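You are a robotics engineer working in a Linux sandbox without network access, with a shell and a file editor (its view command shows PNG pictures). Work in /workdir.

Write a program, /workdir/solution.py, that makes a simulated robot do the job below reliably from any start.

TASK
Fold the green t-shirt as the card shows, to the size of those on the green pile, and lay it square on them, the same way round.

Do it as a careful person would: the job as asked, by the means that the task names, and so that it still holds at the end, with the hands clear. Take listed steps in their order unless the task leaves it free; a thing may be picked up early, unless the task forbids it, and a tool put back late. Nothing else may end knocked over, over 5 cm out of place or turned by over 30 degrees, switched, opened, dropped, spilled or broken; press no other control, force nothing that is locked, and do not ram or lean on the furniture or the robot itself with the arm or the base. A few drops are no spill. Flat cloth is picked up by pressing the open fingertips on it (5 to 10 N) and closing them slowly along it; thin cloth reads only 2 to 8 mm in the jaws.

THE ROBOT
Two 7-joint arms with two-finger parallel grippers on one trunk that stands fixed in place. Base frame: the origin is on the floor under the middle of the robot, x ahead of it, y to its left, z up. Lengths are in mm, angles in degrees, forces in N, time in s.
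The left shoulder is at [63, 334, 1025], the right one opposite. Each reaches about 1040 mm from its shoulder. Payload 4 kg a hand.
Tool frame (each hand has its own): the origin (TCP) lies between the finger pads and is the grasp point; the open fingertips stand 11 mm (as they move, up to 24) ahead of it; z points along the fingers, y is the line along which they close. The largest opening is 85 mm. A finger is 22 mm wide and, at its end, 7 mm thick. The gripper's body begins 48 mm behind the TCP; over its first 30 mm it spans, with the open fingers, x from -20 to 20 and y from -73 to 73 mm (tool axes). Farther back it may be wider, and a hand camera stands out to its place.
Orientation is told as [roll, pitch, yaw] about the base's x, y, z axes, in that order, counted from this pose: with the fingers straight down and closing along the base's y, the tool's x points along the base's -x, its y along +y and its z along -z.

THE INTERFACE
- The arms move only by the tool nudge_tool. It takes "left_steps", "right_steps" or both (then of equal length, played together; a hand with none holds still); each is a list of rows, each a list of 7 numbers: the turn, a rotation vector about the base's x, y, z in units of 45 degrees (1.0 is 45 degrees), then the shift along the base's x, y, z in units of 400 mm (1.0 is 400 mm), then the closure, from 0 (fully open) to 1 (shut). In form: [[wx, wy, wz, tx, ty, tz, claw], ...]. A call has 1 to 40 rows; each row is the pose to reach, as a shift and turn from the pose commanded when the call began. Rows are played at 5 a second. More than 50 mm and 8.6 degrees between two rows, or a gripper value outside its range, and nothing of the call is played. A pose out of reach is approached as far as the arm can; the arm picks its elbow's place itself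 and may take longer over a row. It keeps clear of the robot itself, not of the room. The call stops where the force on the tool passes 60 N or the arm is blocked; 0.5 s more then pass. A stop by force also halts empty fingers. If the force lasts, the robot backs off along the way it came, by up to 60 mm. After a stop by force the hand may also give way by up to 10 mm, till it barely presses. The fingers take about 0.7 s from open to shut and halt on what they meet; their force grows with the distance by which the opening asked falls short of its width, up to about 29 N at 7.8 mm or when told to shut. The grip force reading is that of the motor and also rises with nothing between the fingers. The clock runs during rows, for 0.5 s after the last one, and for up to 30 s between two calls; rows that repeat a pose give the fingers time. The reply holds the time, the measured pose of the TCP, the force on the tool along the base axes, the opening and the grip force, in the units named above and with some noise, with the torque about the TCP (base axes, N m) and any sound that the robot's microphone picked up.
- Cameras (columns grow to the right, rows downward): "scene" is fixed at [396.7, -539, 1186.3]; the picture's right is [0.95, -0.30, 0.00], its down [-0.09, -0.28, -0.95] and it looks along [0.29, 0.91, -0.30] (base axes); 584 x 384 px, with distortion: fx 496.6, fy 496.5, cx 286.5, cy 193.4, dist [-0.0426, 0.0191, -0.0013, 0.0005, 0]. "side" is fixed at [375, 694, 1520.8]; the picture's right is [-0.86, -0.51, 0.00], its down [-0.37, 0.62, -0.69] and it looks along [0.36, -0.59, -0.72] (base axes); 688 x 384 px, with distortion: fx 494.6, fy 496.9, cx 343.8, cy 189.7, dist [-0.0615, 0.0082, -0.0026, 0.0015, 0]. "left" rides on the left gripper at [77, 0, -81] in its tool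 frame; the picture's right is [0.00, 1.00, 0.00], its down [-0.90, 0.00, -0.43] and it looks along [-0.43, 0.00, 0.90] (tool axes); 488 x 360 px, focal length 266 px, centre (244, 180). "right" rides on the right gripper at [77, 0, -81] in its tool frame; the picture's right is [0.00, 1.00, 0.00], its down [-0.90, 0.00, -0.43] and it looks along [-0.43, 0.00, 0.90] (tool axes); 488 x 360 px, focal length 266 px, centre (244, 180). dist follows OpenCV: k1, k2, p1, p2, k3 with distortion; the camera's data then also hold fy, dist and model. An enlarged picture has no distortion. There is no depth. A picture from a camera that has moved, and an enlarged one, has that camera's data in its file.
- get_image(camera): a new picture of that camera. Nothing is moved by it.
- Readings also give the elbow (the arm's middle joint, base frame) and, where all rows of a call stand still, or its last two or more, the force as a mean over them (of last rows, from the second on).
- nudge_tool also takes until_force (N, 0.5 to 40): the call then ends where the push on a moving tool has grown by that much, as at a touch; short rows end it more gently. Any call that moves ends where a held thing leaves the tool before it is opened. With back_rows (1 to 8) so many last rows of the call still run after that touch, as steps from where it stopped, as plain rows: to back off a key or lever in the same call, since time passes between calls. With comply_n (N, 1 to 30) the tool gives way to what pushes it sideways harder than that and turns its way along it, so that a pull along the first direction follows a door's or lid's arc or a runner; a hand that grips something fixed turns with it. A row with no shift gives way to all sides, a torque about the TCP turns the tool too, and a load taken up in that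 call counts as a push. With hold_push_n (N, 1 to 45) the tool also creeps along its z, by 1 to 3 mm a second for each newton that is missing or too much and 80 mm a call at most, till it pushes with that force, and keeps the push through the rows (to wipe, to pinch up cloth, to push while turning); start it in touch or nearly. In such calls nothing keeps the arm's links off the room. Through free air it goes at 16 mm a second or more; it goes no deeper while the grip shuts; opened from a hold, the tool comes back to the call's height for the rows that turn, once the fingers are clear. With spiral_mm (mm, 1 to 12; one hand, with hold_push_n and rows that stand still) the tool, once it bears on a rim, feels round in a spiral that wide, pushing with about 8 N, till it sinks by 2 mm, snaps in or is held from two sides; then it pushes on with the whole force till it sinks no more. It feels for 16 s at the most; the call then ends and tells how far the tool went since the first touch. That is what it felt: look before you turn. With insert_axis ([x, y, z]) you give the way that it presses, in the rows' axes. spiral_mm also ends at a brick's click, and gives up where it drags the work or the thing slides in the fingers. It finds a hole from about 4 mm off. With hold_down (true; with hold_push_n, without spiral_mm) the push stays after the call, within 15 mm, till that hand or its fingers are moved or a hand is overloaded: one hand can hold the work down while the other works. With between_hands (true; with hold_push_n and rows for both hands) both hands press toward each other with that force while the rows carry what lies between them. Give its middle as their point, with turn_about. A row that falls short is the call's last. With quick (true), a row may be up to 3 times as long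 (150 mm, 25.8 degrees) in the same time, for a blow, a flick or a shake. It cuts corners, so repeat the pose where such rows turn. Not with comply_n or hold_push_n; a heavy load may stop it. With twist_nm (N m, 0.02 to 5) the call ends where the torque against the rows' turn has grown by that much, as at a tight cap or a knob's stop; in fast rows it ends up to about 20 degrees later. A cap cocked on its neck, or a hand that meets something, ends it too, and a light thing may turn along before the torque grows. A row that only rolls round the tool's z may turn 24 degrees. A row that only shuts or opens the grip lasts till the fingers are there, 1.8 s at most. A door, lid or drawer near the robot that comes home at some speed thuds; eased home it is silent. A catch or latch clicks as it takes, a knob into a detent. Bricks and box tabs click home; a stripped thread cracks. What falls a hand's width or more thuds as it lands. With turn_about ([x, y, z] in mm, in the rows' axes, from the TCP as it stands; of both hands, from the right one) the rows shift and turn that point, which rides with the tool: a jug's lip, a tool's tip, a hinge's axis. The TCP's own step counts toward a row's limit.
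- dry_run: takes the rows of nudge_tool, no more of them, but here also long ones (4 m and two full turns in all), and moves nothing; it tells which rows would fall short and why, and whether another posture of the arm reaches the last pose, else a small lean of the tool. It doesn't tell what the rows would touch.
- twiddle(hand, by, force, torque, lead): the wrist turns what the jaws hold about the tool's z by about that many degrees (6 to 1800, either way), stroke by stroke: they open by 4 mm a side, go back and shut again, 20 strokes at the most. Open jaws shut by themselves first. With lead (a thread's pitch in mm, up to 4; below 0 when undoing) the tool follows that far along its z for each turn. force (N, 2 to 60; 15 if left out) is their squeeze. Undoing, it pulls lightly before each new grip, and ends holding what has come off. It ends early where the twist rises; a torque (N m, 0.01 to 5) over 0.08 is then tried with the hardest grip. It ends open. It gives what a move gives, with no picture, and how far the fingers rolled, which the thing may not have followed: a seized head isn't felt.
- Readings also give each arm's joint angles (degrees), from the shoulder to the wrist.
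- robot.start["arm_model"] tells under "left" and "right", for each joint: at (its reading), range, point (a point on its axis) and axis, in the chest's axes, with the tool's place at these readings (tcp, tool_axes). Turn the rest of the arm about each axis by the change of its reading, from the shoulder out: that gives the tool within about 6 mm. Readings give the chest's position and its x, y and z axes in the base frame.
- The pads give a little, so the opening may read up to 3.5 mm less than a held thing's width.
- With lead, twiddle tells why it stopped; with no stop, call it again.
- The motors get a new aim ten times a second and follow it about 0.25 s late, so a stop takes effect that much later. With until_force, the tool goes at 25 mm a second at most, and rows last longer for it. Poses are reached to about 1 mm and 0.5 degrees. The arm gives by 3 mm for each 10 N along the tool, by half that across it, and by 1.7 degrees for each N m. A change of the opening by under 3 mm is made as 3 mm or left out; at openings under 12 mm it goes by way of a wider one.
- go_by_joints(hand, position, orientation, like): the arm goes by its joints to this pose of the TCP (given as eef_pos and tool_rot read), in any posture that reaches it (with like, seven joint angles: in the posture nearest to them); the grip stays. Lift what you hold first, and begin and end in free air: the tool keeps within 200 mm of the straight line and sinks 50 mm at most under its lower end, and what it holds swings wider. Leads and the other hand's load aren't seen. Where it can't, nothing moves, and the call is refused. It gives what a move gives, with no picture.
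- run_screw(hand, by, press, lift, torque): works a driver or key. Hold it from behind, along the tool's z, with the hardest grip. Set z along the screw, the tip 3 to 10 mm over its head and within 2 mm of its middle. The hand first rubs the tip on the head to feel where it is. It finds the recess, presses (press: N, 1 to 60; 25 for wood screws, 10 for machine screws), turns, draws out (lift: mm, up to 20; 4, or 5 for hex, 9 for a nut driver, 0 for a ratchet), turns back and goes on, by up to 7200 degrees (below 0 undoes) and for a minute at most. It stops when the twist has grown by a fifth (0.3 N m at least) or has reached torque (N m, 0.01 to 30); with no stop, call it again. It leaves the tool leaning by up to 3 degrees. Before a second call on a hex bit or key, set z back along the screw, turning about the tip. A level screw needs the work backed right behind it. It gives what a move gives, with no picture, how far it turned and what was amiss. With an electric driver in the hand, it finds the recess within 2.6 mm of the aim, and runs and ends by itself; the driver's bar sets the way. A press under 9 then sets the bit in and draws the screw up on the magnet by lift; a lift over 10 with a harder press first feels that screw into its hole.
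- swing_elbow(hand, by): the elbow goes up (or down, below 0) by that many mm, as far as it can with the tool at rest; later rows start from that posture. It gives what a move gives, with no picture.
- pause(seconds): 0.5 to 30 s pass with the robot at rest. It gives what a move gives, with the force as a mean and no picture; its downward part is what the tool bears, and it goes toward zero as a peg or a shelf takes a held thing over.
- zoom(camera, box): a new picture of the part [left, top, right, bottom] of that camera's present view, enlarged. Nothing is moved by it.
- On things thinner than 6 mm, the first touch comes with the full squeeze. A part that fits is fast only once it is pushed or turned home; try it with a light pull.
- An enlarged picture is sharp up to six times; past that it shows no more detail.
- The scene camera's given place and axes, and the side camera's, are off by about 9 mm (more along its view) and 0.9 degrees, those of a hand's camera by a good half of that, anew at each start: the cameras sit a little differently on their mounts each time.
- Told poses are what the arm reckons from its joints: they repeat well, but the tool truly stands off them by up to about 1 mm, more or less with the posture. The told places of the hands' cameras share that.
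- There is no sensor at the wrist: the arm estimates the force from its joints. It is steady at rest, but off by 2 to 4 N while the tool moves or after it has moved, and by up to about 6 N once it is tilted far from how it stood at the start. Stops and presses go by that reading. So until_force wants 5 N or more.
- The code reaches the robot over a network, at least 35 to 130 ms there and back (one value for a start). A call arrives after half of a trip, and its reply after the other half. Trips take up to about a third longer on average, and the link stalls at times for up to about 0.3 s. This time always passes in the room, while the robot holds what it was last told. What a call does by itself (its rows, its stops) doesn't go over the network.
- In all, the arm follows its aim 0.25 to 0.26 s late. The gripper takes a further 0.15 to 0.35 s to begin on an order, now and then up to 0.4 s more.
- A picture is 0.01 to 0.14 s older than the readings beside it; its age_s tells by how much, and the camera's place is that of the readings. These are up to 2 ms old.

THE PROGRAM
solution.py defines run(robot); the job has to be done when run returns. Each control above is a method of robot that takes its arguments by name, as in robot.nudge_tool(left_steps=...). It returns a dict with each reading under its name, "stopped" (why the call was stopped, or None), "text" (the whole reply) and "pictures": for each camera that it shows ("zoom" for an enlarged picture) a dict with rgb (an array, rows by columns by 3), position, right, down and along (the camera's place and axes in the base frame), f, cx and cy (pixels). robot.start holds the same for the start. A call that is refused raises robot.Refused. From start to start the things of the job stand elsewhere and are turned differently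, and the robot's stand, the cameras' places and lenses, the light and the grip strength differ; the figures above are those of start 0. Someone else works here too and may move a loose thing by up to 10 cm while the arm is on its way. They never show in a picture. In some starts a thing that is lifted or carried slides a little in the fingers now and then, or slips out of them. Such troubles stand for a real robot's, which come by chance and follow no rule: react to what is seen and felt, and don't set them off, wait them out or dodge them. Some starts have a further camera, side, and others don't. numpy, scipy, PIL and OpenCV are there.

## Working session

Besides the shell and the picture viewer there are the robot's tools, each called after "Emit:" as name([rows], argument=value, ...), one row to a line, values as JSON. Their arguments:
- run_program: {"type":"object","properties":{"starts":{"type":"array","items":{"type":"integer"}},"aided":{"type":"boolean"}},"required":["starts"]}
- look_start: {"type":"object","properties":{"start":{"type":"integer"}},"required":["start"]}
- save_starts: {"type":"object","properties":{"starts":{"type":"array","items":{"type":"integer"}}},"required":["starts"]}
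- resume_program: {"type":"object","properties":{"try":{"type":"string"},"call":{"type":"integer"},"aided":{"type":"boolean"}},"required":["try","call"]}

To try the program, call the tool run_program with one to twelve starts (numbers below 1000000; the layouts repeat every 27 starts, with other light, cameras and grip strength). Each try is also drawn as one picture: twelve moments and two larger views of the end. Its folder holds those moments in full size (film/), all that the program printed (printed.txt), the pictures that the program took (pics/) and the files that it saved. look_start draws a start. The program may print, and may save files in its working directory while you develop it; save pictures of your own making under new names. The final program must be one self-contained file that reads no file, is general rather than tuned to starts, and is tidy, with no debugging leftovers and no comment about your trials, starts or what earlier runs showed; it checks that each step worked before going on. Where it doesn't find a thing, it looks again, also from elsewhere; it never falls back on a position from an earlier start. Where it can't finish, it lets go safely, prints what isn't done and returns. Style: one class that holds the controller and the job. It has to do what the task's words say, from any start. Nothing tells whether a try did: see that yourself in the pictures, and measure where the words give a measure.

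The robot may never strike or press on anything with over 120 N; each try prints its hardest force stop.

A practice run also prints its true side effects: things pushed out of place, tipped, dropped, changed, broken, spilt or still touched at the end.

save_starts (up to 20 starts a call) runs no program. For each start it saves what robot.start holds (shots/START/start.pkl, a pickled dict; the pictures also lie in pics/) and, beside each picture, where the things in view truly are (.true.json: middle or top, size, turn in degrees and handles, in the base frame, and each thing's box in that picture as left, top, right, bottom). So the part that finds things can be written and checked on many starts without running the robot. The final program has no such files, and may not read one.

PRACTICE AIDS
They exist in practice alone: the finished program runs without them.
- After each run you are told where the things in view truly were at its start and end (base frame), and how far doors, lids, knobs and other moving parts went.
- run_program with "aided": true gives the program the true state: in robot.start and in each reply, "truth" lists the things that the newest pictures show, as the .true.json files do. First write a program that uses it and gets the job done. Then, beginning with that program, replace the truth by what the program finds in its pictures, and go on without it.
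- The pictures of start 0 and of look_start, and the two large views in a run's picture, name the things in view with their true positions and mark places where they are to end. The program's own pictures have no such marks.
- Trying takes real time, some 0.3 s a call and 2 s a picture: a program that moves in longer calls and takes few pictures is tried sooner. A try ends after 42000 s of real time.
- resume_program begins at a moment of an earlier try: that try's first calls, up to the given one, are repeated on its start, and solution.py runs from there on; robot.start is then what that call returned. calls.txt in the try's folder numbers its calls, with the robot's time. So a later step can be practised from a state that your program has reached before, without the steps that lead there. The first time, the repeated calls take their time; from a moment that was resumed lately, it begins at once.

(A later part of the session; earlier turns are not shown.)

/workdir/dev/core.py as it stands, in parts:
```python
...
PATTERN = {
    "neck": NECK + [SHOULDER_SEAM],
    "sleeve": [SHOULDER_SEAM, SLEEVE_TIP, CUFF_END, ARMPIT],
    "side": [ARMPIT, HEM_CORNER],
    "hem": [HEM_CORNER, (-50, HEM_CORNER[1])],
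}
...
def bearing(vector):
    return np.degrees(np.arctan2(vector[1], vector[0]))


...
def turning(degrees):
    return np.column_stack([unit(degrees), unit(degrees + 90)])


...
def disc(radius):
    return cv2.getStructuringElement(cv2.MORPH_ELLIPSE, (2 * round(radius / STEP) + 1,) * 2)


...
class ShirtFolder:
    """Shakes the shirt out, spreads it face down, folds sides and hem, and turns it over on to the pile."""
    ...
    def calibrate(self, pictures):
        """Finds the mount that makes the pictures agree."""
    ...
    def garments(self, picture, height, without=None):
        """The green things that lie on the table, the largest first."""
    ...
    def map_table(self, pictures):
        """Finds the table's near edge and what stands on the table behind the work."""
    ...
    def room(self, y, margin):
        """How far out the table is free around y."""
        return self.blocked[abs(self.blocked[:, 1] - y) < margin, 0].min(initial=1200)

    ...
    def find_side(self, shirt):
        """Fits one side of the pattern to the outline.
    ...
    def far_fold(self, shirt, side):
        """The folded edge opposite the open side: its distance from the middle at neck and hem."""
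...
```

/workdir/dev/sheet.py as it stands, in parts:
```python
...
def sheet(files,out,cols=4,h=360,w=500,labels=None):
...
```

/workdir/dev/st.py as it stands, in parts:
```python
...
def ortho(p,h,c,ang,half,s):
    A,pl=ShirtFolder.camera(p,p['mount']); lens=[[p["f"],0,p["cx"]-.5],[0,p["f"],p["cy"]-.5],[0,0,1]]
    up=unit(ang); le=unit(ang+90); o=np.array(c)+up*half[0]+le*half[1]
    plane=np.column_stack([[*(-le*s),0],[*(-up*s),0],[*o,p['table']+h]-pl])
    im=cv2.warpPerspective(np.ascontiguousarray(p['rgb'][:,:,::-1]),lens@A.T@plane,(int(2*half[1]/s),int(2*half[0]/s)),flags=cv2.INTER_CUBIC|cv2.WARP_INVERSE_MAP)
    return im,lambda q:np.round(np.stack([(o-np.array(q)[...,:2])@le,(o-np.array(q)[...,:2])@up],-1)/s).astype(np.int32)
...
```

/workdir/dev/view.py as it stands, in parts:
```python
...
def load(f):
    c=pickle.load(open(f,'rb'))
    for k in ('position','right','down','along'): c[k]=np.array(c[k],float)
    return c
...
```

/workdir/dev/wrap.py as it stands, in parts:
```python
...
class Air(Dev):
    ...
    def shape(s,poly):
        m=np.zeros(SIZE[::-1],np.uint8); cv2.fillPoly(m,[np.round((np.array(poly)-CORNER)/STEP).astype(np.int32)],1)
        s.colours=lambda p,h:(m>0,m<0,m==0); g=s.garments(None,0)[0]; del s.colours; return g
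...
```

Emit:
run_program(starts=[39,40,41,42,43,44,45,46,47,48,49,50], aided=false)

```text
start 39: the program ran to its end; ended at 257 s after 94 calls; force stops 0; side effects: none; picture: runs/018_start39/film.png
truly, at the start (base frame, mm): green t-shirt middle [652.0, 174.0, 766.0], its own corners (two of the hem, then the upper outer ends) [[670.0, 167.0, 741.0], [636.0, 225.0, 741.0], [614.0, 261.0, 745.0], [719.0, 101.0, 741.0]], the middle of its top edge [652.0, 289.0, 741.0], 24% lying open; folded green t-shirt middle [677.0, -82.0, 771.0], turned -121.0 degrees; folded green t-shirt middle [685.0, -80.0, 750.0], turned -123.0 degrees
truly, at the end (base frame, mm): green t-shirt middle [664.0, -74.0, 795.0], its own corners (two of the hem, then the upper outer ends) [[773.0, -94.0, 786.0], [731.0, -167.0, 793.0], [697.0, -41.0, 794.0], [672.0, -135.0, 797.0]], the middle of its top edge [762.0, -130.0, 793.0], 26% lying open; folded green t-shirt middle [677.0, -82.0, 771.0], turned -121.0 degrees; folded green t-shirt middle [685.0, -80.0, 750.0], turned -123.0 degrees
The shirt is now shaken
The shirt is now stretched
The shirt is now spread
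The shirt is now spread
The shirt is now narrowed
The shirt is now folded
The shirt is now laid
The shirt is now done

start 40: the program ran to its end; ended at 436 s after 159 calls; force stops 0; side effects: none; picture: runs/018_start40/film.png
truly, at the start (base frame, mm): green t-shirt middle [652.0, 174.0, 766.0], its own corners (two of the hem, then the upper outer ends) [[670.0, 167.0, 741.0], [636.0, 225.0, 741.0], [614.0, 261.0, 745.0], [719.0, 101.0, 741.0]], the middle of its top edge [651.0, 289.0, 741.0], 24% lying open; folded green t-shirt middle [742.0, -106.0, 771.0], turned -105.0 degrees; folded green t-shirt middle [751.0, -105.0, 750.0], turned -108.0 degrees
truly, at the end (base frame, mm): green t-shirt middle [730.0, -101.0, 796.0], its own corners (two of the hem, then the upper outer ends) [[831.0, -72.0, 788.0], [804.0, -183.0, 784.0], [754.0, -58.0, 794.0], [769.0, -158.0, 813.0]], the middle of its top edge [845.0, -141.0, 783.0], 26% lying open; folded green t-shirt middle [742.0, -106.0, 771.0], turned -105.0 degrees; folded green t-shirt middle [751.0, -105.0, 750.0], turned -108.0 degrees
The shirt is now shaken
The shirt is now stretched
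The shirt is now spread
The shirt is now spread
The shirt is now narrowed
The shirt is now folded
The shirt is now laid
The shirt is now shaken
The shirt is now stretched
The shirt is now spread
The shirt is now narrowed
The shirt is now folded
The shirt is now laid
The shirt is now done

start 41: the program ran to its end; ended at 266 s after 94 calls; force stops 0; side effects: none; picture: runs/018_start41/film.png
truly, at the start (base frame, mm): green t-shirt middle [652.0, 174.0, 766.0], its own corners (two of the hem, then the upper outer ends) [[670.0, 167.0, 741.0], [636.0, 225.0, 741.0], [614.0, 261.0, 745.0], [719.0, 101.0, 741.0]], the middle of its top edge [651.0, 289.0, 741.0], 24% lying open; folded green t-shirt middle [645.0, -141.0, 771.0], turned -94.0 degrees; folded green t-shirt middle [655.0, -142.0, 750.0], turned -96.0 degrees
truly, at the end (base frame, mm): green t-shirt middle [629.0, -136.0, 793.0], its own corners (two of the hem, then the upper outer ends) [[744.0, -76.0, 789.0], [731.0, -205.0, 790.0], [661.0, -99.0, 787.0], [652.0, -183.0, 799.0]], the middle of its top edge [737.0, -144.0, 785.0], 28% lying open; folded green t-shirt middle [645.0, -141.0, 771.0], turned -94.0 degrees; folded green t-shirt middle [655.0, -142.0, 750.0], turned -96.0 degrees
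The shirt is now shaken
The shirt is now stretched
The shirt is now spread
The shirt is now spread
The shirt is now narrowed
The shirt is now folded
The shirt is now laid
The shirt is now done

start 42: the program ran to its end; ended at 265 s after 94 calls; force stops 0; side effects: none; picture: runs/018_start42/film.png
truly, at the start (base frame, mm): green t-shirt middle [652.0, 174.0, 766.0], its own corners (two of the hem, then the upper outer ends) [[670.0, 167.0, 741.0], [636.0, 225.0, 741.0], [614.0, 261.0, 745.0], [719.0, 101.0, 741.0]], the middle of its top edge [652.0, 289.0, 741.0], 24% lying open; folded green t-shirt middle [721.0, -68.0, 771.0], turned -107.0 degrees; folded green t-shirt middle [730.0, -67.0, 750.0], turned -110.0 degrees
truly, at the end (base frame, mm): green t-shirt middle [706.0, -63.0, 794.0], its own corners (two of the hem, then the upper outer ends) [[809.0, -54.0, 787.0], [799.0, -138.0, 788.0], [744.0, -18.0, 790.0], [733.0, -121.0, 802.0]], the middle of its top edge [811.0, -100.0, 786.0], 27% lying open; folded green t-shirt middle [721.0, -68.0, 771.0], turned -107.0 degrees; folded green t-shirt middle [730.0, -67.0, 750.0], turned -110.0 degrees
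The shirt is now shaken
The shirt is now stretched
The shirt is now spread
The shirt is now spread
The shirt is now narrowed
The shirt is now folded
The shirt is now laid
The shirt is now done

start 43: the program ran to its end; ended at 390 s after 138 calls; force stops 0; side effects: none; picture: runs/018_start43/film.png
truly, at the start (base frame, mm): green t-shirt middle [652.0, 174.0, 766.0], its own corners (two of the hem, then the upper outer ends) [[670.0, 167.0, 741.0], [636.0, 225.0, 741.0], [614.0, 261.0, 745.0], [719.0, 101.0, 741.0]], the middle of its top edge [651.0, 289.0, 741.0], 24% lying open; folded green t-shirt middle [682.0, -117.0, 771.0], turned -57.0 degrees; folded green t-shirt middle [687.0, -112.0, 750.0], turned -59.0 degrees
truly, at the end (base frame, mm): green t-shirt middle [670.0, -127.0, 794.0], its own corners (two of the hem, then the upper outer ends) [[738.0, -18.0, 788.0], [790.0, -106.0, 793.0], [650.0, -83.0, 790.0], [714.0, -143.0, 800.0]], the middle of its top edge [766.0, -75.0, 790.0], 27% lying open; folded green t-shirt middle [682.0, -117.0, 771.0], turned -57.0 degrees; folded green t-shirt middle [687.0, -112.0, 750.0], turned -59.0 degrees
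The shirt is now shaken
The shirt is now stretched
The shirt is now spread
The shirt is now spread
The shirt is now spread
The shirt is now spread
The shirt is now spread
The shirt is now spread
The shirt is now narrowed
The shirt is now folded
Looking again: a hand fell short of its way
The shirt is now laid
The shirt is now done

start 44: the program ran to its end; ended at 265 s after 94 calls; force stops 0; side effects: none; picture: runs/018_start44/film.png
truly, at the start (base frame, mm): green t-shirt middle [652.0, 174.0, 766.0], its own corners (two of the hem, then the upper outer ends) [[670.0, 167.0, 741.0], [636.0, 225.0, 741.0], [614.0, 261.0, 745.0], [719.0, 101.0, 741.0]], the middle of its top edge [651.0, 289.0, 741.0], 24% lying open; folded green t-shirt middle [688.0, -96.0, 771.0], turned -76.0 degrees; folded green t-shirt middle [698.0, -83.0, 750.0], turned -79.0 degrees
truly, at the end (base frame, mm): green t-shirt middle [669.0, -100.0, 794.0], its own corners (two of the hem, then the upper outer ends) [[752.0, -36.0, 795.0], [796.0, -137.0, 796.0], [669.0, -49.0, 795.0], [721.0, -132.0, 793.0]], the middle of its top edge [781.0, -86.0, 789.0], 28% lying open; folded green t-shirt middle [688.0, -96.0, 771.0], turned -76.0 degrees; folded green t-shirt middle [698.0, -83.0, 750.0], turned -79.0 degrees
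The shirt is now shaken
The shirt is now stretched
The shirt is now spread
The shirt is now spread
The shirt is now narrowed
The shirt is now folded
The shirt is now laid
The shirt is now done

start 45: the program ran to its end; ended at 268 s after 94 calls; force stops 0; side effects: none; picture: runs/018_start45/film.png
truly, at the start (base frame, mm): green t-shirt middle [652.0, 174.0, 766.0], its own corners (two of the hem, then the upper outer ends) [[670.0, 167.0, 741.0], [636.0, 225.0, 741.0], [614.0, 261.0, 745.0], [719.0, 101.0, 741.0]], the middle of its top edge [651.0, 289.0, 741.0], 24% lying open; folded green t-shirt middle [729.0, -95.0, 771.0], turned -88.0 degrees
truly, at the end (base frame, mm): green t-shirt middle [707.0, -94.0, 794.0], its own corners (two of the hem, then the upper outer ends) [[804.0, -42.0, 783.0], [825.0, -156.0, 791.0], [711.0, -60.0, 787.0], [746.0, -133.0, 796.0]], the middle of its top edge [817.0, -96.0, 787.0], 27% lying open; folded green t-shirt middle [729.0, -95.0, 771.0], turned -88.0 degrees; folded green t-shirt middle [739.0, -90.0, 750.0], turned -91.0 degrees
The shirt is now shaken
The shirt is now stretched
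The shirt is now spread
The shirt is now spread
The shirt is now narrowed
The shirt is now folded
The shirt is now laid
The shirt is now done

start 46: the program ran to its end; ended at 757 s after 254 calls; force stops 0; side effects: none; picture: runs/018_start46/film.png
truly, at the start (base frame, mm): green t-shirt middle [652.0, 174.0, 766.0], its own corners (two of the hem, then the upper outer ends) [[670.0, 167.0, 741.0], [636.0, 225.0, 741.0], [614.0, 261.0, 745.0], [719.0, 101.0, 741.0]], the middle of its top edge [652.0, 289.0, 741.0], 24% lying open; folded green t-shirt middle [659.0, -124.0, 771.0], turned -96.0 degrees; folded green t-shirt middle [669.0, -126.0, 750.0], turned -98.0 degrees
truly, at the end (base frame, mm): green t-shirt middle [649.0, -120.0, 794.0], its own corners (two of the hem, then the upper outer ends) [[756.0, -69.0, 790.0], [745.0, -186.0, 788.0], [680.0, -72.0, 796.0], [673.0, -178.0, 803.0]], the middle of its top edge [768.0, -121.0, 783.0], 28% lying open; folded green t-shirt middle [659.0, -124.0, 771.0], turned -96.0 degrees; folded green t-shirt middle [669.0, -126.0, 750.0], turned -98.0 degrees
The shirt is now shaken
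The shirt is now stretched
The shirt is now shaken
The shirt is now stretched
The shirt is now shaken
The shirt is now stretched
The shirt is now shaken
The shirt is now stretched
The shirt is now shaken
The shirt is now stretched
The shirt is now shaken
The shirt is now stretched
The shirt is now spread
The shirt is now spread
The shirt is now narrowed
The shirt is now folded
The shirt is now laid
The shirt is now shaken
The shirt is now stretched
The shirt is now spread
The shirt is now narrowed
The shirt is now folded
The shirt is now laid
The shirt is now done

start 47: the program ran to its end; ended at 438 s after 156 calls; force stops 0; side effects: none; picture: runs/018_start47/film.png
truly, at the start (base frame, mm): green t-shirt middle [652.0, 174.0, 766.0], its own corners (two of the hem, then the upper outer ends) [[670.0, 167.0, 741.0], [636.0, 225.0, 741.0], [614.0, 261.0, 745.0], [719.0, 101.0, 741.0]], the middle of its top edge [652.0, 289.0, 741.0], 24% lying open; folded green t-shirt middle [719.0, -115.0, 771.0], turned -73.0 degrees; folded green t-shirt middle [728.0, -104.0, 750.0], turned -75.0 degrees
truly, at the end (base frame, mm): green t-shirt middle [710.0, -122.0, 797.0], its own corners (two of the hem, then the upper outer ends) [[786.0, -74.0, 796.0], [827.0, -147.0, 790.0], [721.0, -64.0, 807.0], [768.0, -149.0, 796.0]], the middle of its top edge [818.0, -98.0, 783.0], 25% lying open; folded green t-shirt middle [719.0, -115.0, 771.0], turned -73.0 degrees; folded green t-shirt middle [728.0, -104.0, 750.0], turned -75.0 degrees
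The shirt is now shaken
The shirt is now stretched
The shirt is now spread
The shirt is now spread
The shirt is now spread
The shirt is now spread
The shirt is now spread
The shirt is now spread
The shirt is now spread
The shirt is now spread
The shirt is now narrowed
The shirt is now folded
Looking again: a hand fell short of its way
The shirt is now laid
The shirt is now done

start 48: the program ran to its end; ended at 267 s after 94 calls; force stops 0; side effects: none; picture: runs/018_start48/film.png
truly, at the start (base frame, mm): green t-shirt middle [652.0, 174.0, 766.0], its own corners (two of the hem, then the upper outer ends) [[670.0, 167.0, 741.0], [636.0, 225.0, 741.0], [614.0, 261.0, 745.0], [719.0, 101.0, 741.0]], the middle of its top edge [652.0, 289.0, 741.0], 24% lying open; folded green t-shirt middle [682.0, -130.0, 771.0], turned -83.0 degrees; folded green t-shirt middle [693.0, -120.0, 750.0], turned -86.0 degrees
truly, at the end (base frame, mm): green t-shirt middle [667.0, -127.0, 793.0], its own corners (two of the hem, then the upper outer ends) [[761.0, -32.0, 784.0], [788.0, -170.0, 786.0], [676.0, -68.0, 790.0], [708.0, -161.0, 793.0]], the middle of its top edge [778.0, -98.0, 783.0], 29% lying open; folded green t-shirt middle [682.0, -130.0, 771.0], turned -83.0 degrees; folded green t-shirt middle [693.0, -120.0, 750.0], turned -86.0 degrees
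The shirt is now shaken
The shirt is now stretched
The shirt is now spread
The shirt is now spread
The shirt is now narrowed
The shirt is now folded
The shirt is now laid
The shirt is now done

start 49: the program ran to its end; ended at 637 s after 217 calls; force stops 0; side effects: none; picture: runs/018_start49/film.png
truly, at the start (base frame, mm): green t-shirt middle [652.0, 174.0, 766.0], its own corners (two of the hem, then the upper outer ends) [[670.0, 167.0, 741.0], [636.0, 225.0, 741.0], [614.0, 261.0, 745.0], [719.0, 101.0, 741.0]], the middle of its top edge [651.0, 289.0, 741.0], 24% lying open; folded green t-shirt middle [641.0, -98.0, 771.0], turned -88.0 degrees; folded green t-shirt middle [651.0, -94.0, 750.0], turned -91.0 degrees
truly, at the end (base frame, mm): green t-shirt middle [625.0, -99.0, 795.0], its own corners (two of the hem, then the upper outer ends) [[719.0, -31.0, 783.0], [739.0, -157.0, 790.0], [649.0, -56.0, 790.0], [681.0, -132.0, 796.0]], the middle of its top edge [741.0, -97.0, 783.0], 27% lying open; folded green t-shirt middle [641.0, -98.0, 771.0], turned -88.0 degrees; folded green t-shirt middle [651.0, -94.0, 750.0], turned -91.0 degrees
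The shirt is now shaken
The shirt is now stretched
The shirt is now shaken
The shirt is now stretched
The shirt is now shaken
The shirt is now stretched
The shirt is now spread
The shirt is now spread
The shirt is now narrowed
The shirt is now folded
The shirt is now laid
The shirt is now shaken
Looking again: a hand holds no cloth
Looking again: a hand holds no cloth
The shirt is now stretched
The shirt is now spread
The shirt is now narrowed
The shirt is now folded
The shirt is now laid
The shirt is now done

start 50: the program ran to its end; ended at 431 s after 159 calls; force stops 0; side effects: none; picture: runs/018_start50/film.png
truly, at the start (base frame, mm): green t-shirt middle [652.0, 174.0, 766.0], its own corners (two of the hem, then the upper outer ends) [[670.0, 167.0, 741.0], [636.0, 225.0, 741.0], [614.0, 261.0, 745.0], [719.0, 101.0, 741.0]], the middle of its top edge [651.0, 289.0, 741.0], 24% lying open; folded green t-shirt middle [678.0, -59.0, 771.0], turned -83.0 degrees; folded green t-shirt middle [690.0, -49.0, 750.0], turned -86.0 degrees
truly, at the end (base frame, mm): green t-shirt middle [660.0, -59.0, 794.0], its own corners (two of the hem, then the upper outer ends) [[750.0, 33.0, 802.0], [779.0, -90.0, 790.0], [681.0, -19.0, 786.0], [703.0, -101.0, 798.0]], the middle of its top edge [773.0, -42.0, 789.0], 27% lying open; folded green t-shirt middle [678.0, -59.0, 771.0], turned -83.0 degrees; folded green t-shirt middle [690.0, -49.0, 750.0], turned -86.0 degrees
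The shirt is now shaken
The shirt is now stretched
The shirt is now spread
The shirt is now spread
The shirt is now narrowed
The shirt is now folded
The shirt is now laid
The shirt is now shaken
The shirt is now stretched
The shirt is now spread
The shirt is now narrowed
The shirt is now folded
The shirt is now laid
The shirt is now done
```

```bash
cd /workdir; ls runs/018_start39 runs/018_start39/film runs/018_start39/pics; cat runs/018_start39/pics/$(ls runs/018_start39/pics | grep json | tail -1); cat dev/view.py dev/sheet.py; cmp solution.py dev/core_018.py
```

```text
runs/018_start39:
calls.txt
film
film.png
pics
printed.txt
solution.py

runs/018_start39/film:
00_0s.png
01_25s.png
02_37s.png
03_58s.png
04_76s.png
05_97s.png
06_114s.png
07_144s.png
08_165s.png
09_199s.png
10_223s.png
11_257s.png

runs/018_start39/pics:
000_left.json
000_left.png
000_right.json
000_right.png
000_scene.json
000_scene.png
000_side.json
000_side.png
006_left.json
006_left.png
008_left.json
008_left.png
011_left.json
011_left.png
013_left.json
013_left.png
016_left.json
016_left.png
018_left.json
018_left.png
024_left.json
024_left.png
029_left.json
029_left.png
042_left.json
042_left.png
056_left.json
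056_left.png
069_left.json
069_left.png
080_left.json
080_left.png
091_left.json
091_left.png
094_left.json
094_left.png
101_left.json
101_left.png
107_left.json
107_left.png
109_left.json
109_left.png
121_left.json
121_left.png
{"position": [648.0, -63.3, 1212.7], "right": [-0.5584, -0.8296, -0.0016], "down": [-0.8296, 0.5584, 0.0042], "along": [-0.0026, 0.0037, -1.0], "f": 265.9, "cx": 244.0, "cy": 180.0, "age_s": 0.033}# usage: view.py cols mode pattern...   mode: o = ortho, r = raw
import sys,glob,pickle,numpy as np,cv2,os
sys.path.insert(0,'/workdir/dev')
from ortho import *
from sheet import sheet
def load(f):
    c=pickle.load(open(f,'rb'))
    for k in ('position','right','down','along'): c[k]=np.array(c[k],float)
    return c
def top(c,x0=400,x1=1000,y0=50,y1=800,s=1.):
    xs=np.arange(x1,x0,-s); ys=np.arange(y1,y0,-s); X,Y=np.meshgrid(xs,ys,indexing='ij'); uv,d=project(c,np.stack([X,Y,np.full_like(X,744)],-1))
    im=cv2.remap(np.ascontiguousarray(c['rgb'][:,:,::-1]),uv[...,0].astype('f4')-.5,uv[...,1].astype('f4')-.5,cv2.INTER_CUBIC)
    for x in range(x0+100,x1,100): cv2.putText(im,str(x),(0,int((x1-x)/s)+4),0,.5,(0,0,255),1)
    for y in range(-200,y1,100): cv2.putText(im,str(y),(int((y1-y)/s)-12,im.shape[0]-4),0,.5,(0,0,255),1)
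    return im
if __name__=='__main__':
    cols=int(sys.argv[1]); mode=sys.argv[2]; fs=[f for a in sys.argv[3:] for f in sorted(glob.glob(a))]
    ims=[top(load(f)) if mode=='o' else np.ascontiguousarray(load(f)['rgb'][:,:,::-1]) for f in fs]
    w=min(2000//cols,750); sheet(ims,'/workdir/dev/s.jpg',cols,int(w*(.8 if mode=='o' else .74)),w,[f.split('/')[-3].split('start')[-1]+' '+os.path.basename(f)[:-4] for f in fs])
import sys,glob,cv2,numpy as np,os
def sheet(files,out,cols=4,h=360,w=500,labels=None):
    ims=[]
    for k,f in enumerate(files):
        im=cv2.imread(f) if isinstance(f,str) else f
        s=min(h/im.shape[0],w/im.shape[1]); im=cv2.resize(im,None,fx=s,fy=s,interpolation=cv2.INTER_AREA if s<1 else cv2.INTER_CUBIC)
        o=np.zeros((h,w,3),np.uint8); o[:im.shape[0],:im.shape[1]]=im[:h,:w]
        lab=labels[k] if labels else (f.split('/')[-3].split('start')[-1]+' '+os.path.basename(f)[:-4] if isinstance(f,str) else '')
        cv2.putText(o,lab,(4,16),0,.55,(0,255,255),2); ims.append(o)
    while len(ims)%cols: ims.append(ims[0]*0)
    cv2.imwrite(out,np.vstack([np.hstack(ims[i:i+cols]) for i in range(0,len(ims),cols)]),[1,88])
if __name__=='__main__':
    cols=int(sys.argv[1]); fs=[f for a in sys.argv[2:] for f in sorted(glob.glob(a))]
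    w=min(2000//cols,700); sheet(fs,'/workdir/dev/s.jpg',cols,int(w*.74),w)
```

View /workdir/runs/018_start39/film.png

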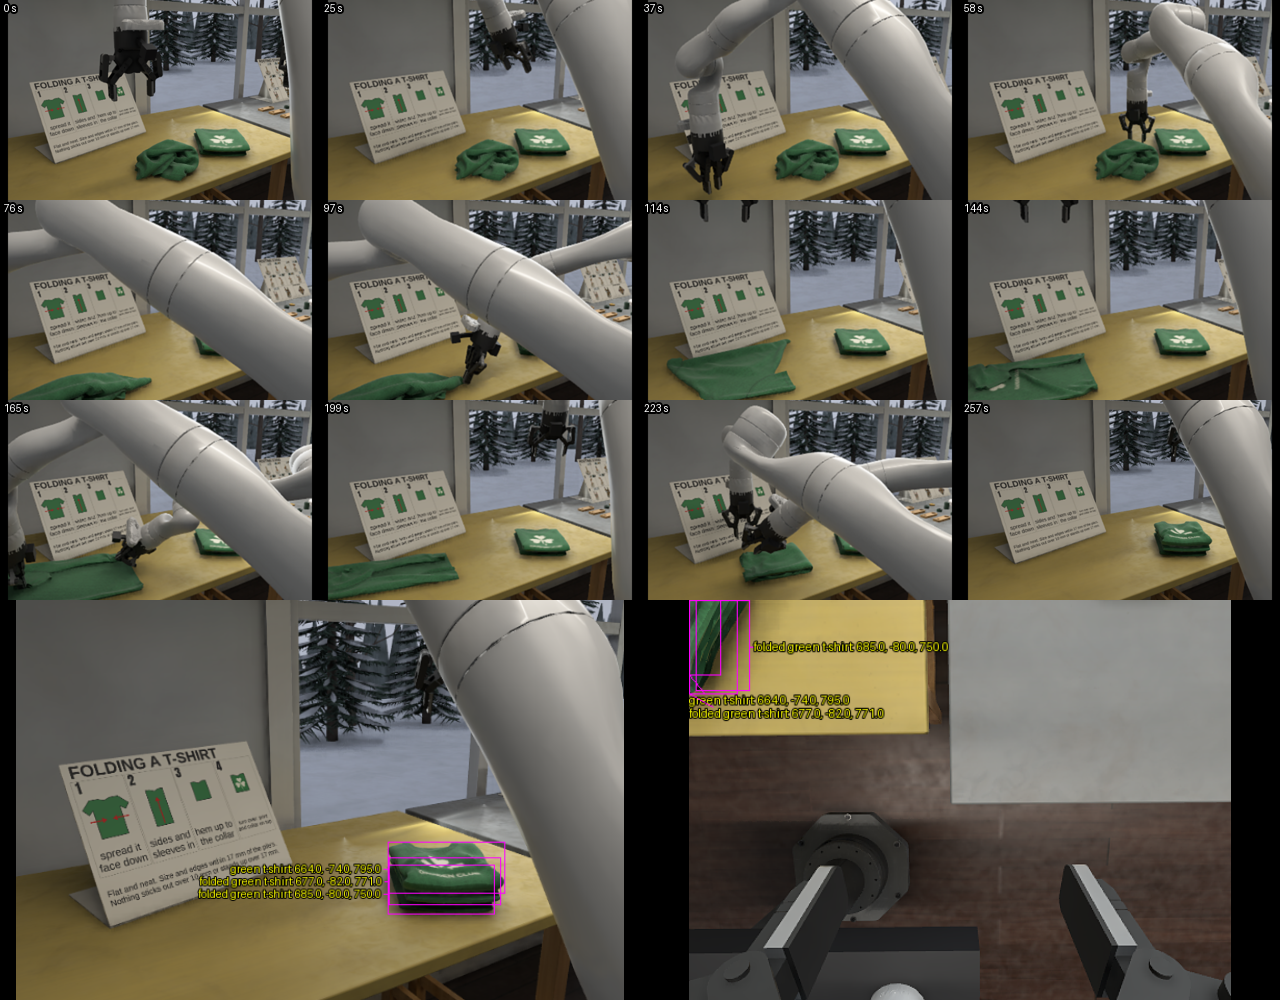

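```bash
cd /workdir; cat > dev/un.py <<'EOF'
# helpers for unaided runs: pictures + calibration (cached)
import sys,glob,json,os,pickle,re; sys.path.insert(0,'/workdir/dev')
from core import *
from sheet import sheet
from st import ortho
class R: start={}
def pic(f):
    p=json.load(open(f[:-4]+'.json'))
    for k in('position','right','down','along'): p[k]=np.array(p[k],float)
    p['rgb']=cv2.imread(f)[:,:,::-1].copy(); p['name']=os.path.basename(f)[:3]; return p
def runs(run): return sorted(glob.glob(f'/workdir/runs/{run}_start*'),key=lambda d:int(d.split('start')[-1]))
def load_run(d):
    P=[pic(f) for f in sorted(glob.glob(d+'/pics/*_left.png'))][1:]
    s=ShirtFolder(R()); s.table=740.5; s.pile_top=41.3; c='/tmp/cal_'+os.path.basename(d)+'.pkl'
    if os.path.exists(c): s.mount=pickle.load(open(c,'rb'))
    else: s.calibrate(P[:6]); pickle.dump(s.mount,open(c,'wb'))
    for p in P:
        p['mount']=s.mount; p['table']=s.table
        p['kind']='pile' if p['along'][2]<-.995 and 1200<p['position'][2]<1225 else 'all' if abs(p['position'][1]-430)<8 else 'other'
    for p in P[:6]: p['kind']='prep'
    s.map_table([P[0],P[5]])
    for p in P:
        if p['kind']=='pile':
            s.pile=next(filter(None,map(s.as_folded,s.garments(p,0.7*41.3)))); break
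    return s,P
def laid(s,P):
    """pile views that show the shirt on the pile: they follow a pile view taken for the turn-over"""
    out=[]
    for a,b,c in zip(P,P[1:],P[2:]):
        if a['kind']=='all' and b['kind']=='pile' and c['kind']=='pile': out.append(c)
    return out
def measures(s,p):
    P=s.pile; A=np.column_stack([P['axis'],P['across']])
    g,top=(min(s.garments(p,s.pile_top+m),key=lambda g:np.linalg.norm(g['centre']-P['middle'])) for m in(15,27))
    Q=(g['outline']-P['middle'])@A
    ours,theirs=top['print'].mean(0),P['print'].mean(0); tree=cKDTree(P['print']-theirs)
    turn=min(range(-180,180,2),key=lambda t:(tree.query((top['print'][::4]-ours)@turning(t))[0]**2).mean())
    neck=P['middle']+P['axis']*(P['length']/2-13)-theirs
    off=(ours+turning(turn)@neck-theirs-neck)@A
    return dict(top=Q[:,0].max()-P['length']/2,foot=-Q[:,0].min()-P['length']/2,left=Q[:,1].max()-P['width']/2,right=-Q[:,1].min()-P['width']/2,
                turn=turn,neck_a=off[0],neck_s=off[1],ratio=100*len(top['print'])/len(P['print']))
if __name__=='__main__':
    ims=[];labs=[]; mode=sys.argv[2] if len(sys.argv)>2 else 'last'
    for d in runs(sys.argv[1]):
        s,P=load_run(d); L=laid(s,P); k=d.split('start')[-1]
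        for p in L:
            m=measures(s,p); print(k,p['name'],'last' if p is L[-1] else 'redo',{a:round(b) for a,b in m.items()})
            if (mode=='last')==(p is L[-1]):
                im,px=ortho(p,56,s.pile['middle'],bearing(s.pile['axis']),(150,140),280/490); cv2.polylines(im,[px(s.pile['outline'])],True,(0,0,255),1); ims.append(im); labs.append(k+' '+p['name'])
    sheet(ims,'/workdir/dev/s.jpg',4,ims[0].shape[0],490,labs)
EOF
python3 dev/un.py 018
```

```text
39 121 last {'top': -2, 'foot': 3, 'left': 5, 'right': 0, 'turn': -2, 'neck_a': 0, 'neck_s': -2, 'ratio': 92}
40 120 redo {'top': 6, 'foot': -1, 'left': 5, 'right': 20, 'turn': -2, 'neck_a': 9, 'neck_s': -15, 'ratio': 91}
40 195 last {'top': 12, 'foot': 2, 'left': 3, 'right': 4, 'turn': -4, 'neck_a': 9, 'neck_s': -8, 'ratio': 93}
41 120 last {'top': -4, 'foot': 6, 'left': 16, 'right': 6, 'turn': 0, 'neck_a': -2, 'neck_s': 2, 'ratio': 95}
42 121 last {'top': -6, 'foot': 9, 'left': 11, 'right': 4, 'turn': 0, 'neck_a': 0, 'neck_s': -3, 'ratio': 94}
43 171 last {'top': -3, 'foot': 3, 'left': 6, 'right': 9, 'turn': -4, 'neck_a': -4, 'neck_s': -15, 'ratio': 93}
44 121 last {'top': -7, 'foot': 9, 'left': 15, 'right': 12, 'turn': -6, 'neck_a': -4, 'neck_s': -16, 'ratio': 90}
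45 119 last {'top': -9, 'foot': 10, 'left': 9, 'right': 7, 'turn': -2, 'neck_a': -4, 'neck_s': -5, 'ratio': 92}
46 228 redo {'top': -9, 'foot': 7, 'left': -1, 'right': 23, 'turn': -6, 'neck_a': -2, 'neck_s': -23, 'ratio': 90}
46 298 last {'top': 7, 'foot': 3, 'left': 14, 'right': 2, 'turn': 2, 'neck_a': 6, 'neck_s': 11, 'ratio': 98}
47 192 last {'top': 0, 'foot': 3, 'left': -3, 'right': 11, 'turn': 0, 'neck_a': 13, 'neck_s': -4, 'ratio': 95}
48 120 last {'top': 7, 'foot': 6, 'left': 19, 'right': 6, 'turn': 4, 'neck_a': 3, 'neck_s': 11, 'ratio': 97}
49 165 redo {'top': 1, 'foot': 7, 'left': 4, 'right': 14, 'turn': -4, 'neck_a': 2, 'neck_s': -20, 'ratio': 87}
49 258 last {'top': 1, 'foot': 11, 'left': 11, 'right': 7, 'turn': 2, 'neck_a': 2, 'neck_s': 1, 'ratio': 86}
50 121 redo {'top': -3, 'foot': 8, 'left': 21, 'right': 0, 'turn': 6, 'neck_a': -1, 'neck_s': 22, 'ratio': 93}
50 195 last {'top': -1, 'foot': 9, 'left': 18, 'right': 3, 'turn': 4, 'neck_a': 0, 'neck_s': 10, 'ratio': 89}
```

View /workdir/dev/s.jpg

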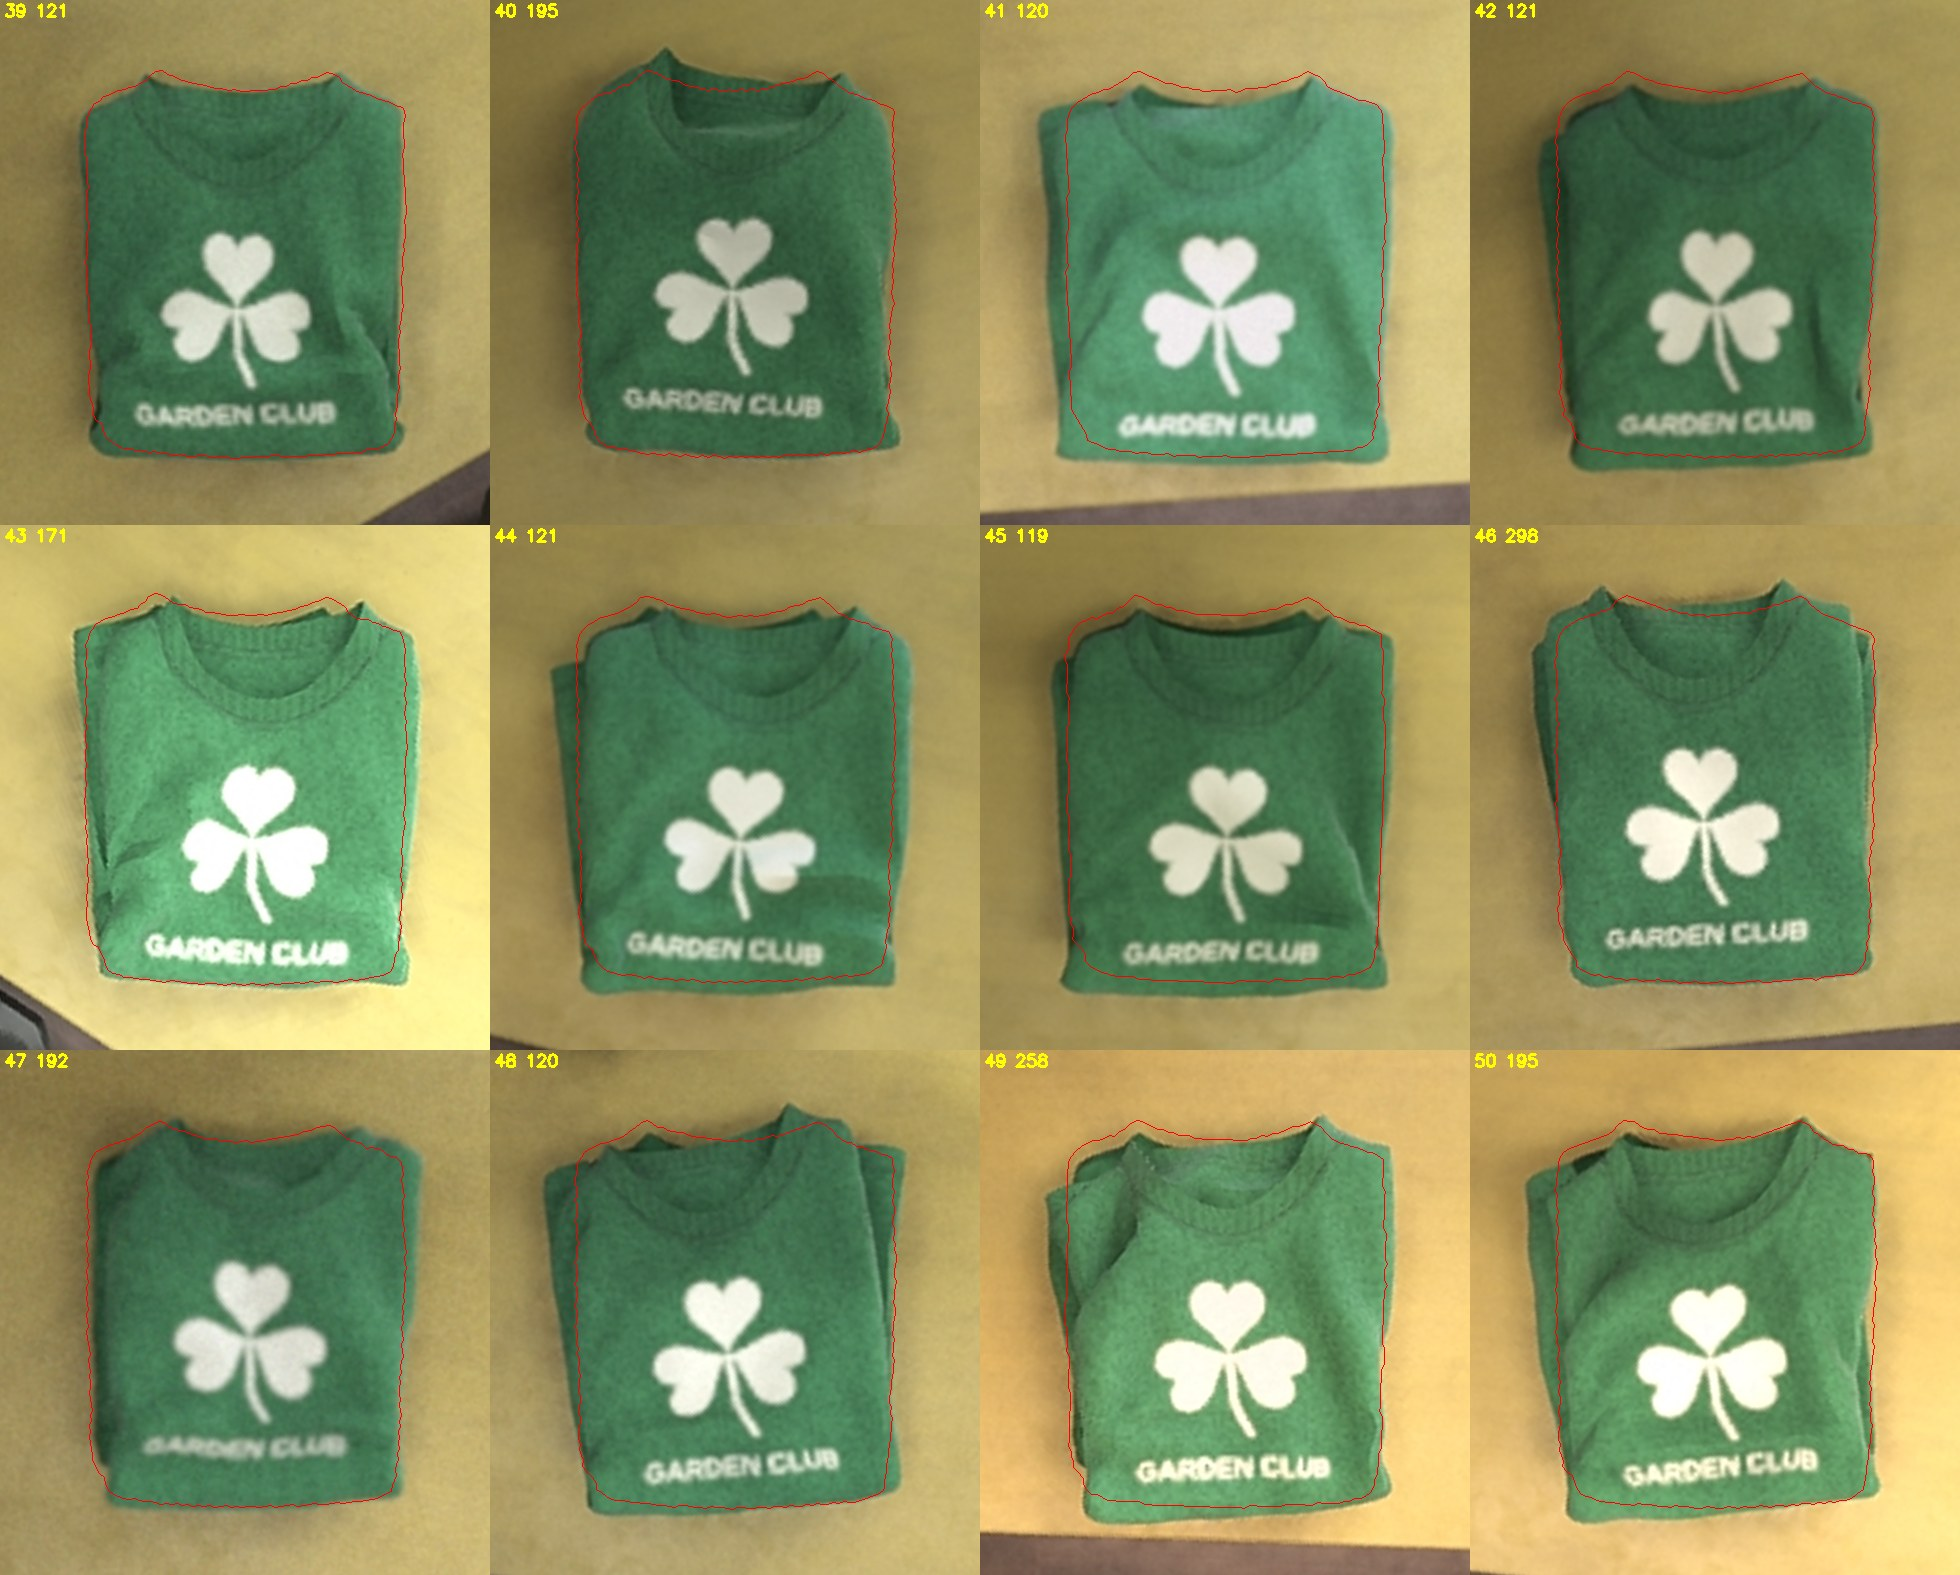

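```bash
cd /workdir; cat > dev/useq.py <<'EOF'
# useq.py RUN k,k : survey sequence of unaided runs with the program's measures
from un import *
def survey(s,p,h):
    f=s.garments(p,h,cv2.dilate(s.pile['mask'],disc(14))>0); return f[0] if f else None
if __name__=='__main__':
    ims=[];labs=[]
    for k in sys.argv[2].split(','):
        d=f'/workdir/runs/{sys.argv[1]}_start{k}'; s,P=load_run(d); print('start',k,'edge',s.edge,'room',[s.room(y,30) for y in(150,300,450,550,650)])
        lo,hi=(map(int,sys.argv[3:5]) if len(sys.argv)>3 else (0,99))
        for p in [p for p in P if p['kind']=='all'][lo:hi]:
            g=survey(s,p,4); sd=s.find_side(g); f=s.far_fold(g,sd)
            print(' ',p['name'],round(g['area']),len(g['print']),{a:round(float(sd[a]),2) for a in PATTERN},sd['origin'].round(),round(bearing(sd['axes'][:,1])),f and (f[0].round(),round(f[1])))
            im,px=ortho(p,5,(720,440),0,(290,370),740/400); ims.append(im); labs.append(k+' '+p['name'])
    sheet(ims,'/workdir/dev/s.jpg',5,ims[0].shape[0],400,labs)
EOF
cd dev; python3 useq.py 018 43,47
```

```text
start 43 edge 496.0 room [np.float64(938.5), np.float64(946.0), np.float64(953.5), np.float64(1200.0), np.float64(1200.0)]
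  029 36074 0 {'neck': 0.49, 'sleeve': 0.7, 'side': 0.09, 'hem': 0.0} [659. 327.] -136 None
  041 55532 0 {'neck': 0.83, 'sleeve': 0.54, 'side': 0.0, 'hem': 0.0} [699. 441.] 175 None
  055 104234 0 {'neck': 0.85, 'sleeve': 0.91, 'side': 0.76, 'hem': 0.14} [605. 507.] -38 (array([306., -48.]), 76)
  068 106416 340 {'neck': 0.96, 'sleeve': 0.89, 'side': 0.87, 'hem': 0.86} [796. 711.] -101 (array([94., 74.]), 8)
  079 111411 0 {'neck': 0.95, 'sleeve': 0.88, 'side': 0.93, 'hem': 0.33} [792. 713.] -101 (array([88., 90.]), 10)
  090 112293 525 {'neck': 0.93, 'sleeve': 0.92, 'side': 0.97, 'hem': 0.68} [786. 703.] -100 (array([96., 89.]), 5)
  101 112615 0 {'neck': 0.94, 'sleeve': 0.89, 'side': 0.96, 'hem': 0.44} [798. 714.] -102 (array([84., 97.]), 6)
  112 113069 557 {'neck': 0.96, 'sleeve': 0.89, 'side': 0.97, 'hem': 0.75} [786. 708.] -101 (array([97., 94.]), 3)
  123 112716 0 {'neck': 0.93, 'sleeve': 0.9, 'side': 0.97, 'hem': 0.6} [789. 710.] -101 (array([90., 96.]), 5)
  134 75852 0 {'neck': 0.48, 'sleeve': 0.79, 'side': 0.03, 'hem': 0.0} [699. 559.] -38 None
  148 39521 0 {'neck': 0.53, 'sleeve': 0.8, 'side': 0.06, 'hem': 0.0} [790. 430.] -159 None
  157 39445 0 {'neck': 0.53, 'sleeve': 0.79, 'side': 0.07, 'hem': 0.0} [790. 430.] -158 None
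start 47 edge 496.0 room [np.float64(907.0), np.float64(901.0), np.float64(1200.0), np.float64(1200.0), np.float64(1200.0)]
  029 35266 0 {'neck': 0.47, 'sleeve': 0.7, 'side': 0.09, 'hem': 0.0} [654. 327.] -136 None
  041 43232 0 {'neck': 0.68, 'sleeve': 0.59, 'side': 0.0, 'hem': 0.0} [562. 603.] -27 None
  055 94120 0 {'neck': 0.65, 'sleeve': 0.91, 'side': 0.91, 'hem': 0.19} [633. 546.] -46 (array([ 388., -147.]), 28)
  068 104836 874 {'neck': 0.81, 'sleeve': 0.9, 'side': 0.91, 'hem': 0.83} [763. 710.] -94 (array([109.,  65.]), 6)
  079 107716 0 {'neck': 0.94, 'sleeve': 0.89, 'side': 0.98, 'hem': 0.82} [807. 708.] -105 (array([72., 95.]), 6)
  090 105847 329 {'neck': 0.79, 'sleeve': 0.9, 'side': 0.95, 'hem': 0.96} [793. 707.] -101 (array([83., 89.]), 11)
  101 107579 0 {'neck': 0.95, 'sleeve': 0.9, 'side': 0.92, 'hem': 0.97} [807. 712.] -105 (array([ 74., 101.]), 7)
  112 104906 762 {'neck': 0.32, 'sleeve': 0.89, 'side': 0.96, 'hem': 0.94} [774. 705.] -99 (array([94., 97.]), 7)
  123 103714 0 {'neck': 0.88, 'sleeve': 0.91, 'side': 0.95, 'hem': 0.88} [810. 703.] -103 (array([73., 82.]), 6)
  134 105788 768 {'neck': 0.5, 'sleeve': 0.9, 'side': 0.96, 'hem': 0.96} [770. 706.] -99 (array([93., 94.]), 15)
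  145 105300 0 {'neck': 0.81, 'sleeve': 0.91, 'side': 0.91, 'hem': 0.76} [801. 704.] -101 (array([83., 78.]), 12)
  155 70486 0 {'neck': 0.51, 'sleeve': 0.77, 'side': 0.01, 'hem': 0.0} [703. 555.] -37 None
  169 36976 0 {'neck': 0.33, 'sleeve': 0.78, 'side': 0.06, 'hem': 0.0} [795. 418.] -159 None
  178 36914 0 {'neck': 0.34, 'sleeve': 0.78, 'side': 0.07, 'hem': 0.0} [795. 418.] -159 None
```

View /workdir/dev/s.jpg

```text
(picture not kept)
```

```bash
cd /workdir/dev; cat > /tmp/a.py <<'EOF'
from useq import *
T={39:(677,-82,-121),40:(742,-106,-105),41:(645,-141,-94),42:(721,-68,-107),43:(682,-117,-57),44:(688,-96,-76),45:(729,-95,-88),46:(659,-124,-96),47:(719,-115,-73),48:(682,-130,-83),49:(641,-98,-88),50:(678,-59,-83)}
for d in runs('018'):
    s,P=load_run(d); k=int(d.split('start')[-1]); p=s.pile
    o=f"{k} mount {s.mount.round(1)} pile {p['width']:.1f} {p['length']:.1f} d{(p['middle']-T[k][:2]).round(1)} {bearing(p['axis'])-90-T[k][2]:.1f} f{P[0]['f']}"
    for q in P:
        if q['kind']!='all': continue
        g=survey(s,q,4)
        if 100000<g['area']<120000:
            sd=s.find_side(g)
            if sd['neck']<.7 or sd['side']<.8 or abs(bearing(sd['axes'][:,1])+100)>15: continue
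            Q=(g['outline']-sd['origin'])@sd['axes']; N=g['normals']@sd['axes']
            hem=(N[:,1]>.8)&(Q[:,1]>380)&(Q[:,0]>-50); f=s.far_fold(g,sd)[0]
            o+=f"\n      {'face' if len(g['print'])>40 else 'back'} hem {np.median(Q[hem,1]):.0f} area {g['area']/1000:.0f} far {f.round()} o {sd['origin'].round()} {bearing(sd['axes'][:,1]):.0f}"
    print(o,'room',[int(s.room(y,30)) for y in(150,300,450,550,650)])
EOF
PYTHONPATH=. python3 /tmp/a.py
```

```text
Traceback (most recent call last):
  File "/tmp/a.py", line 1, in <module>
    from useq import *
  File "/workdir/dev/useq.py", line 2, in <module>
    from un import *
  File "/workdir/dev/un.py", line 3, in <module>
    from core import *
  File "/workdir/dev/core.py", line 10, in <module>
    import cv2
ModuleNotFoundError: No module named 'cv2'
```

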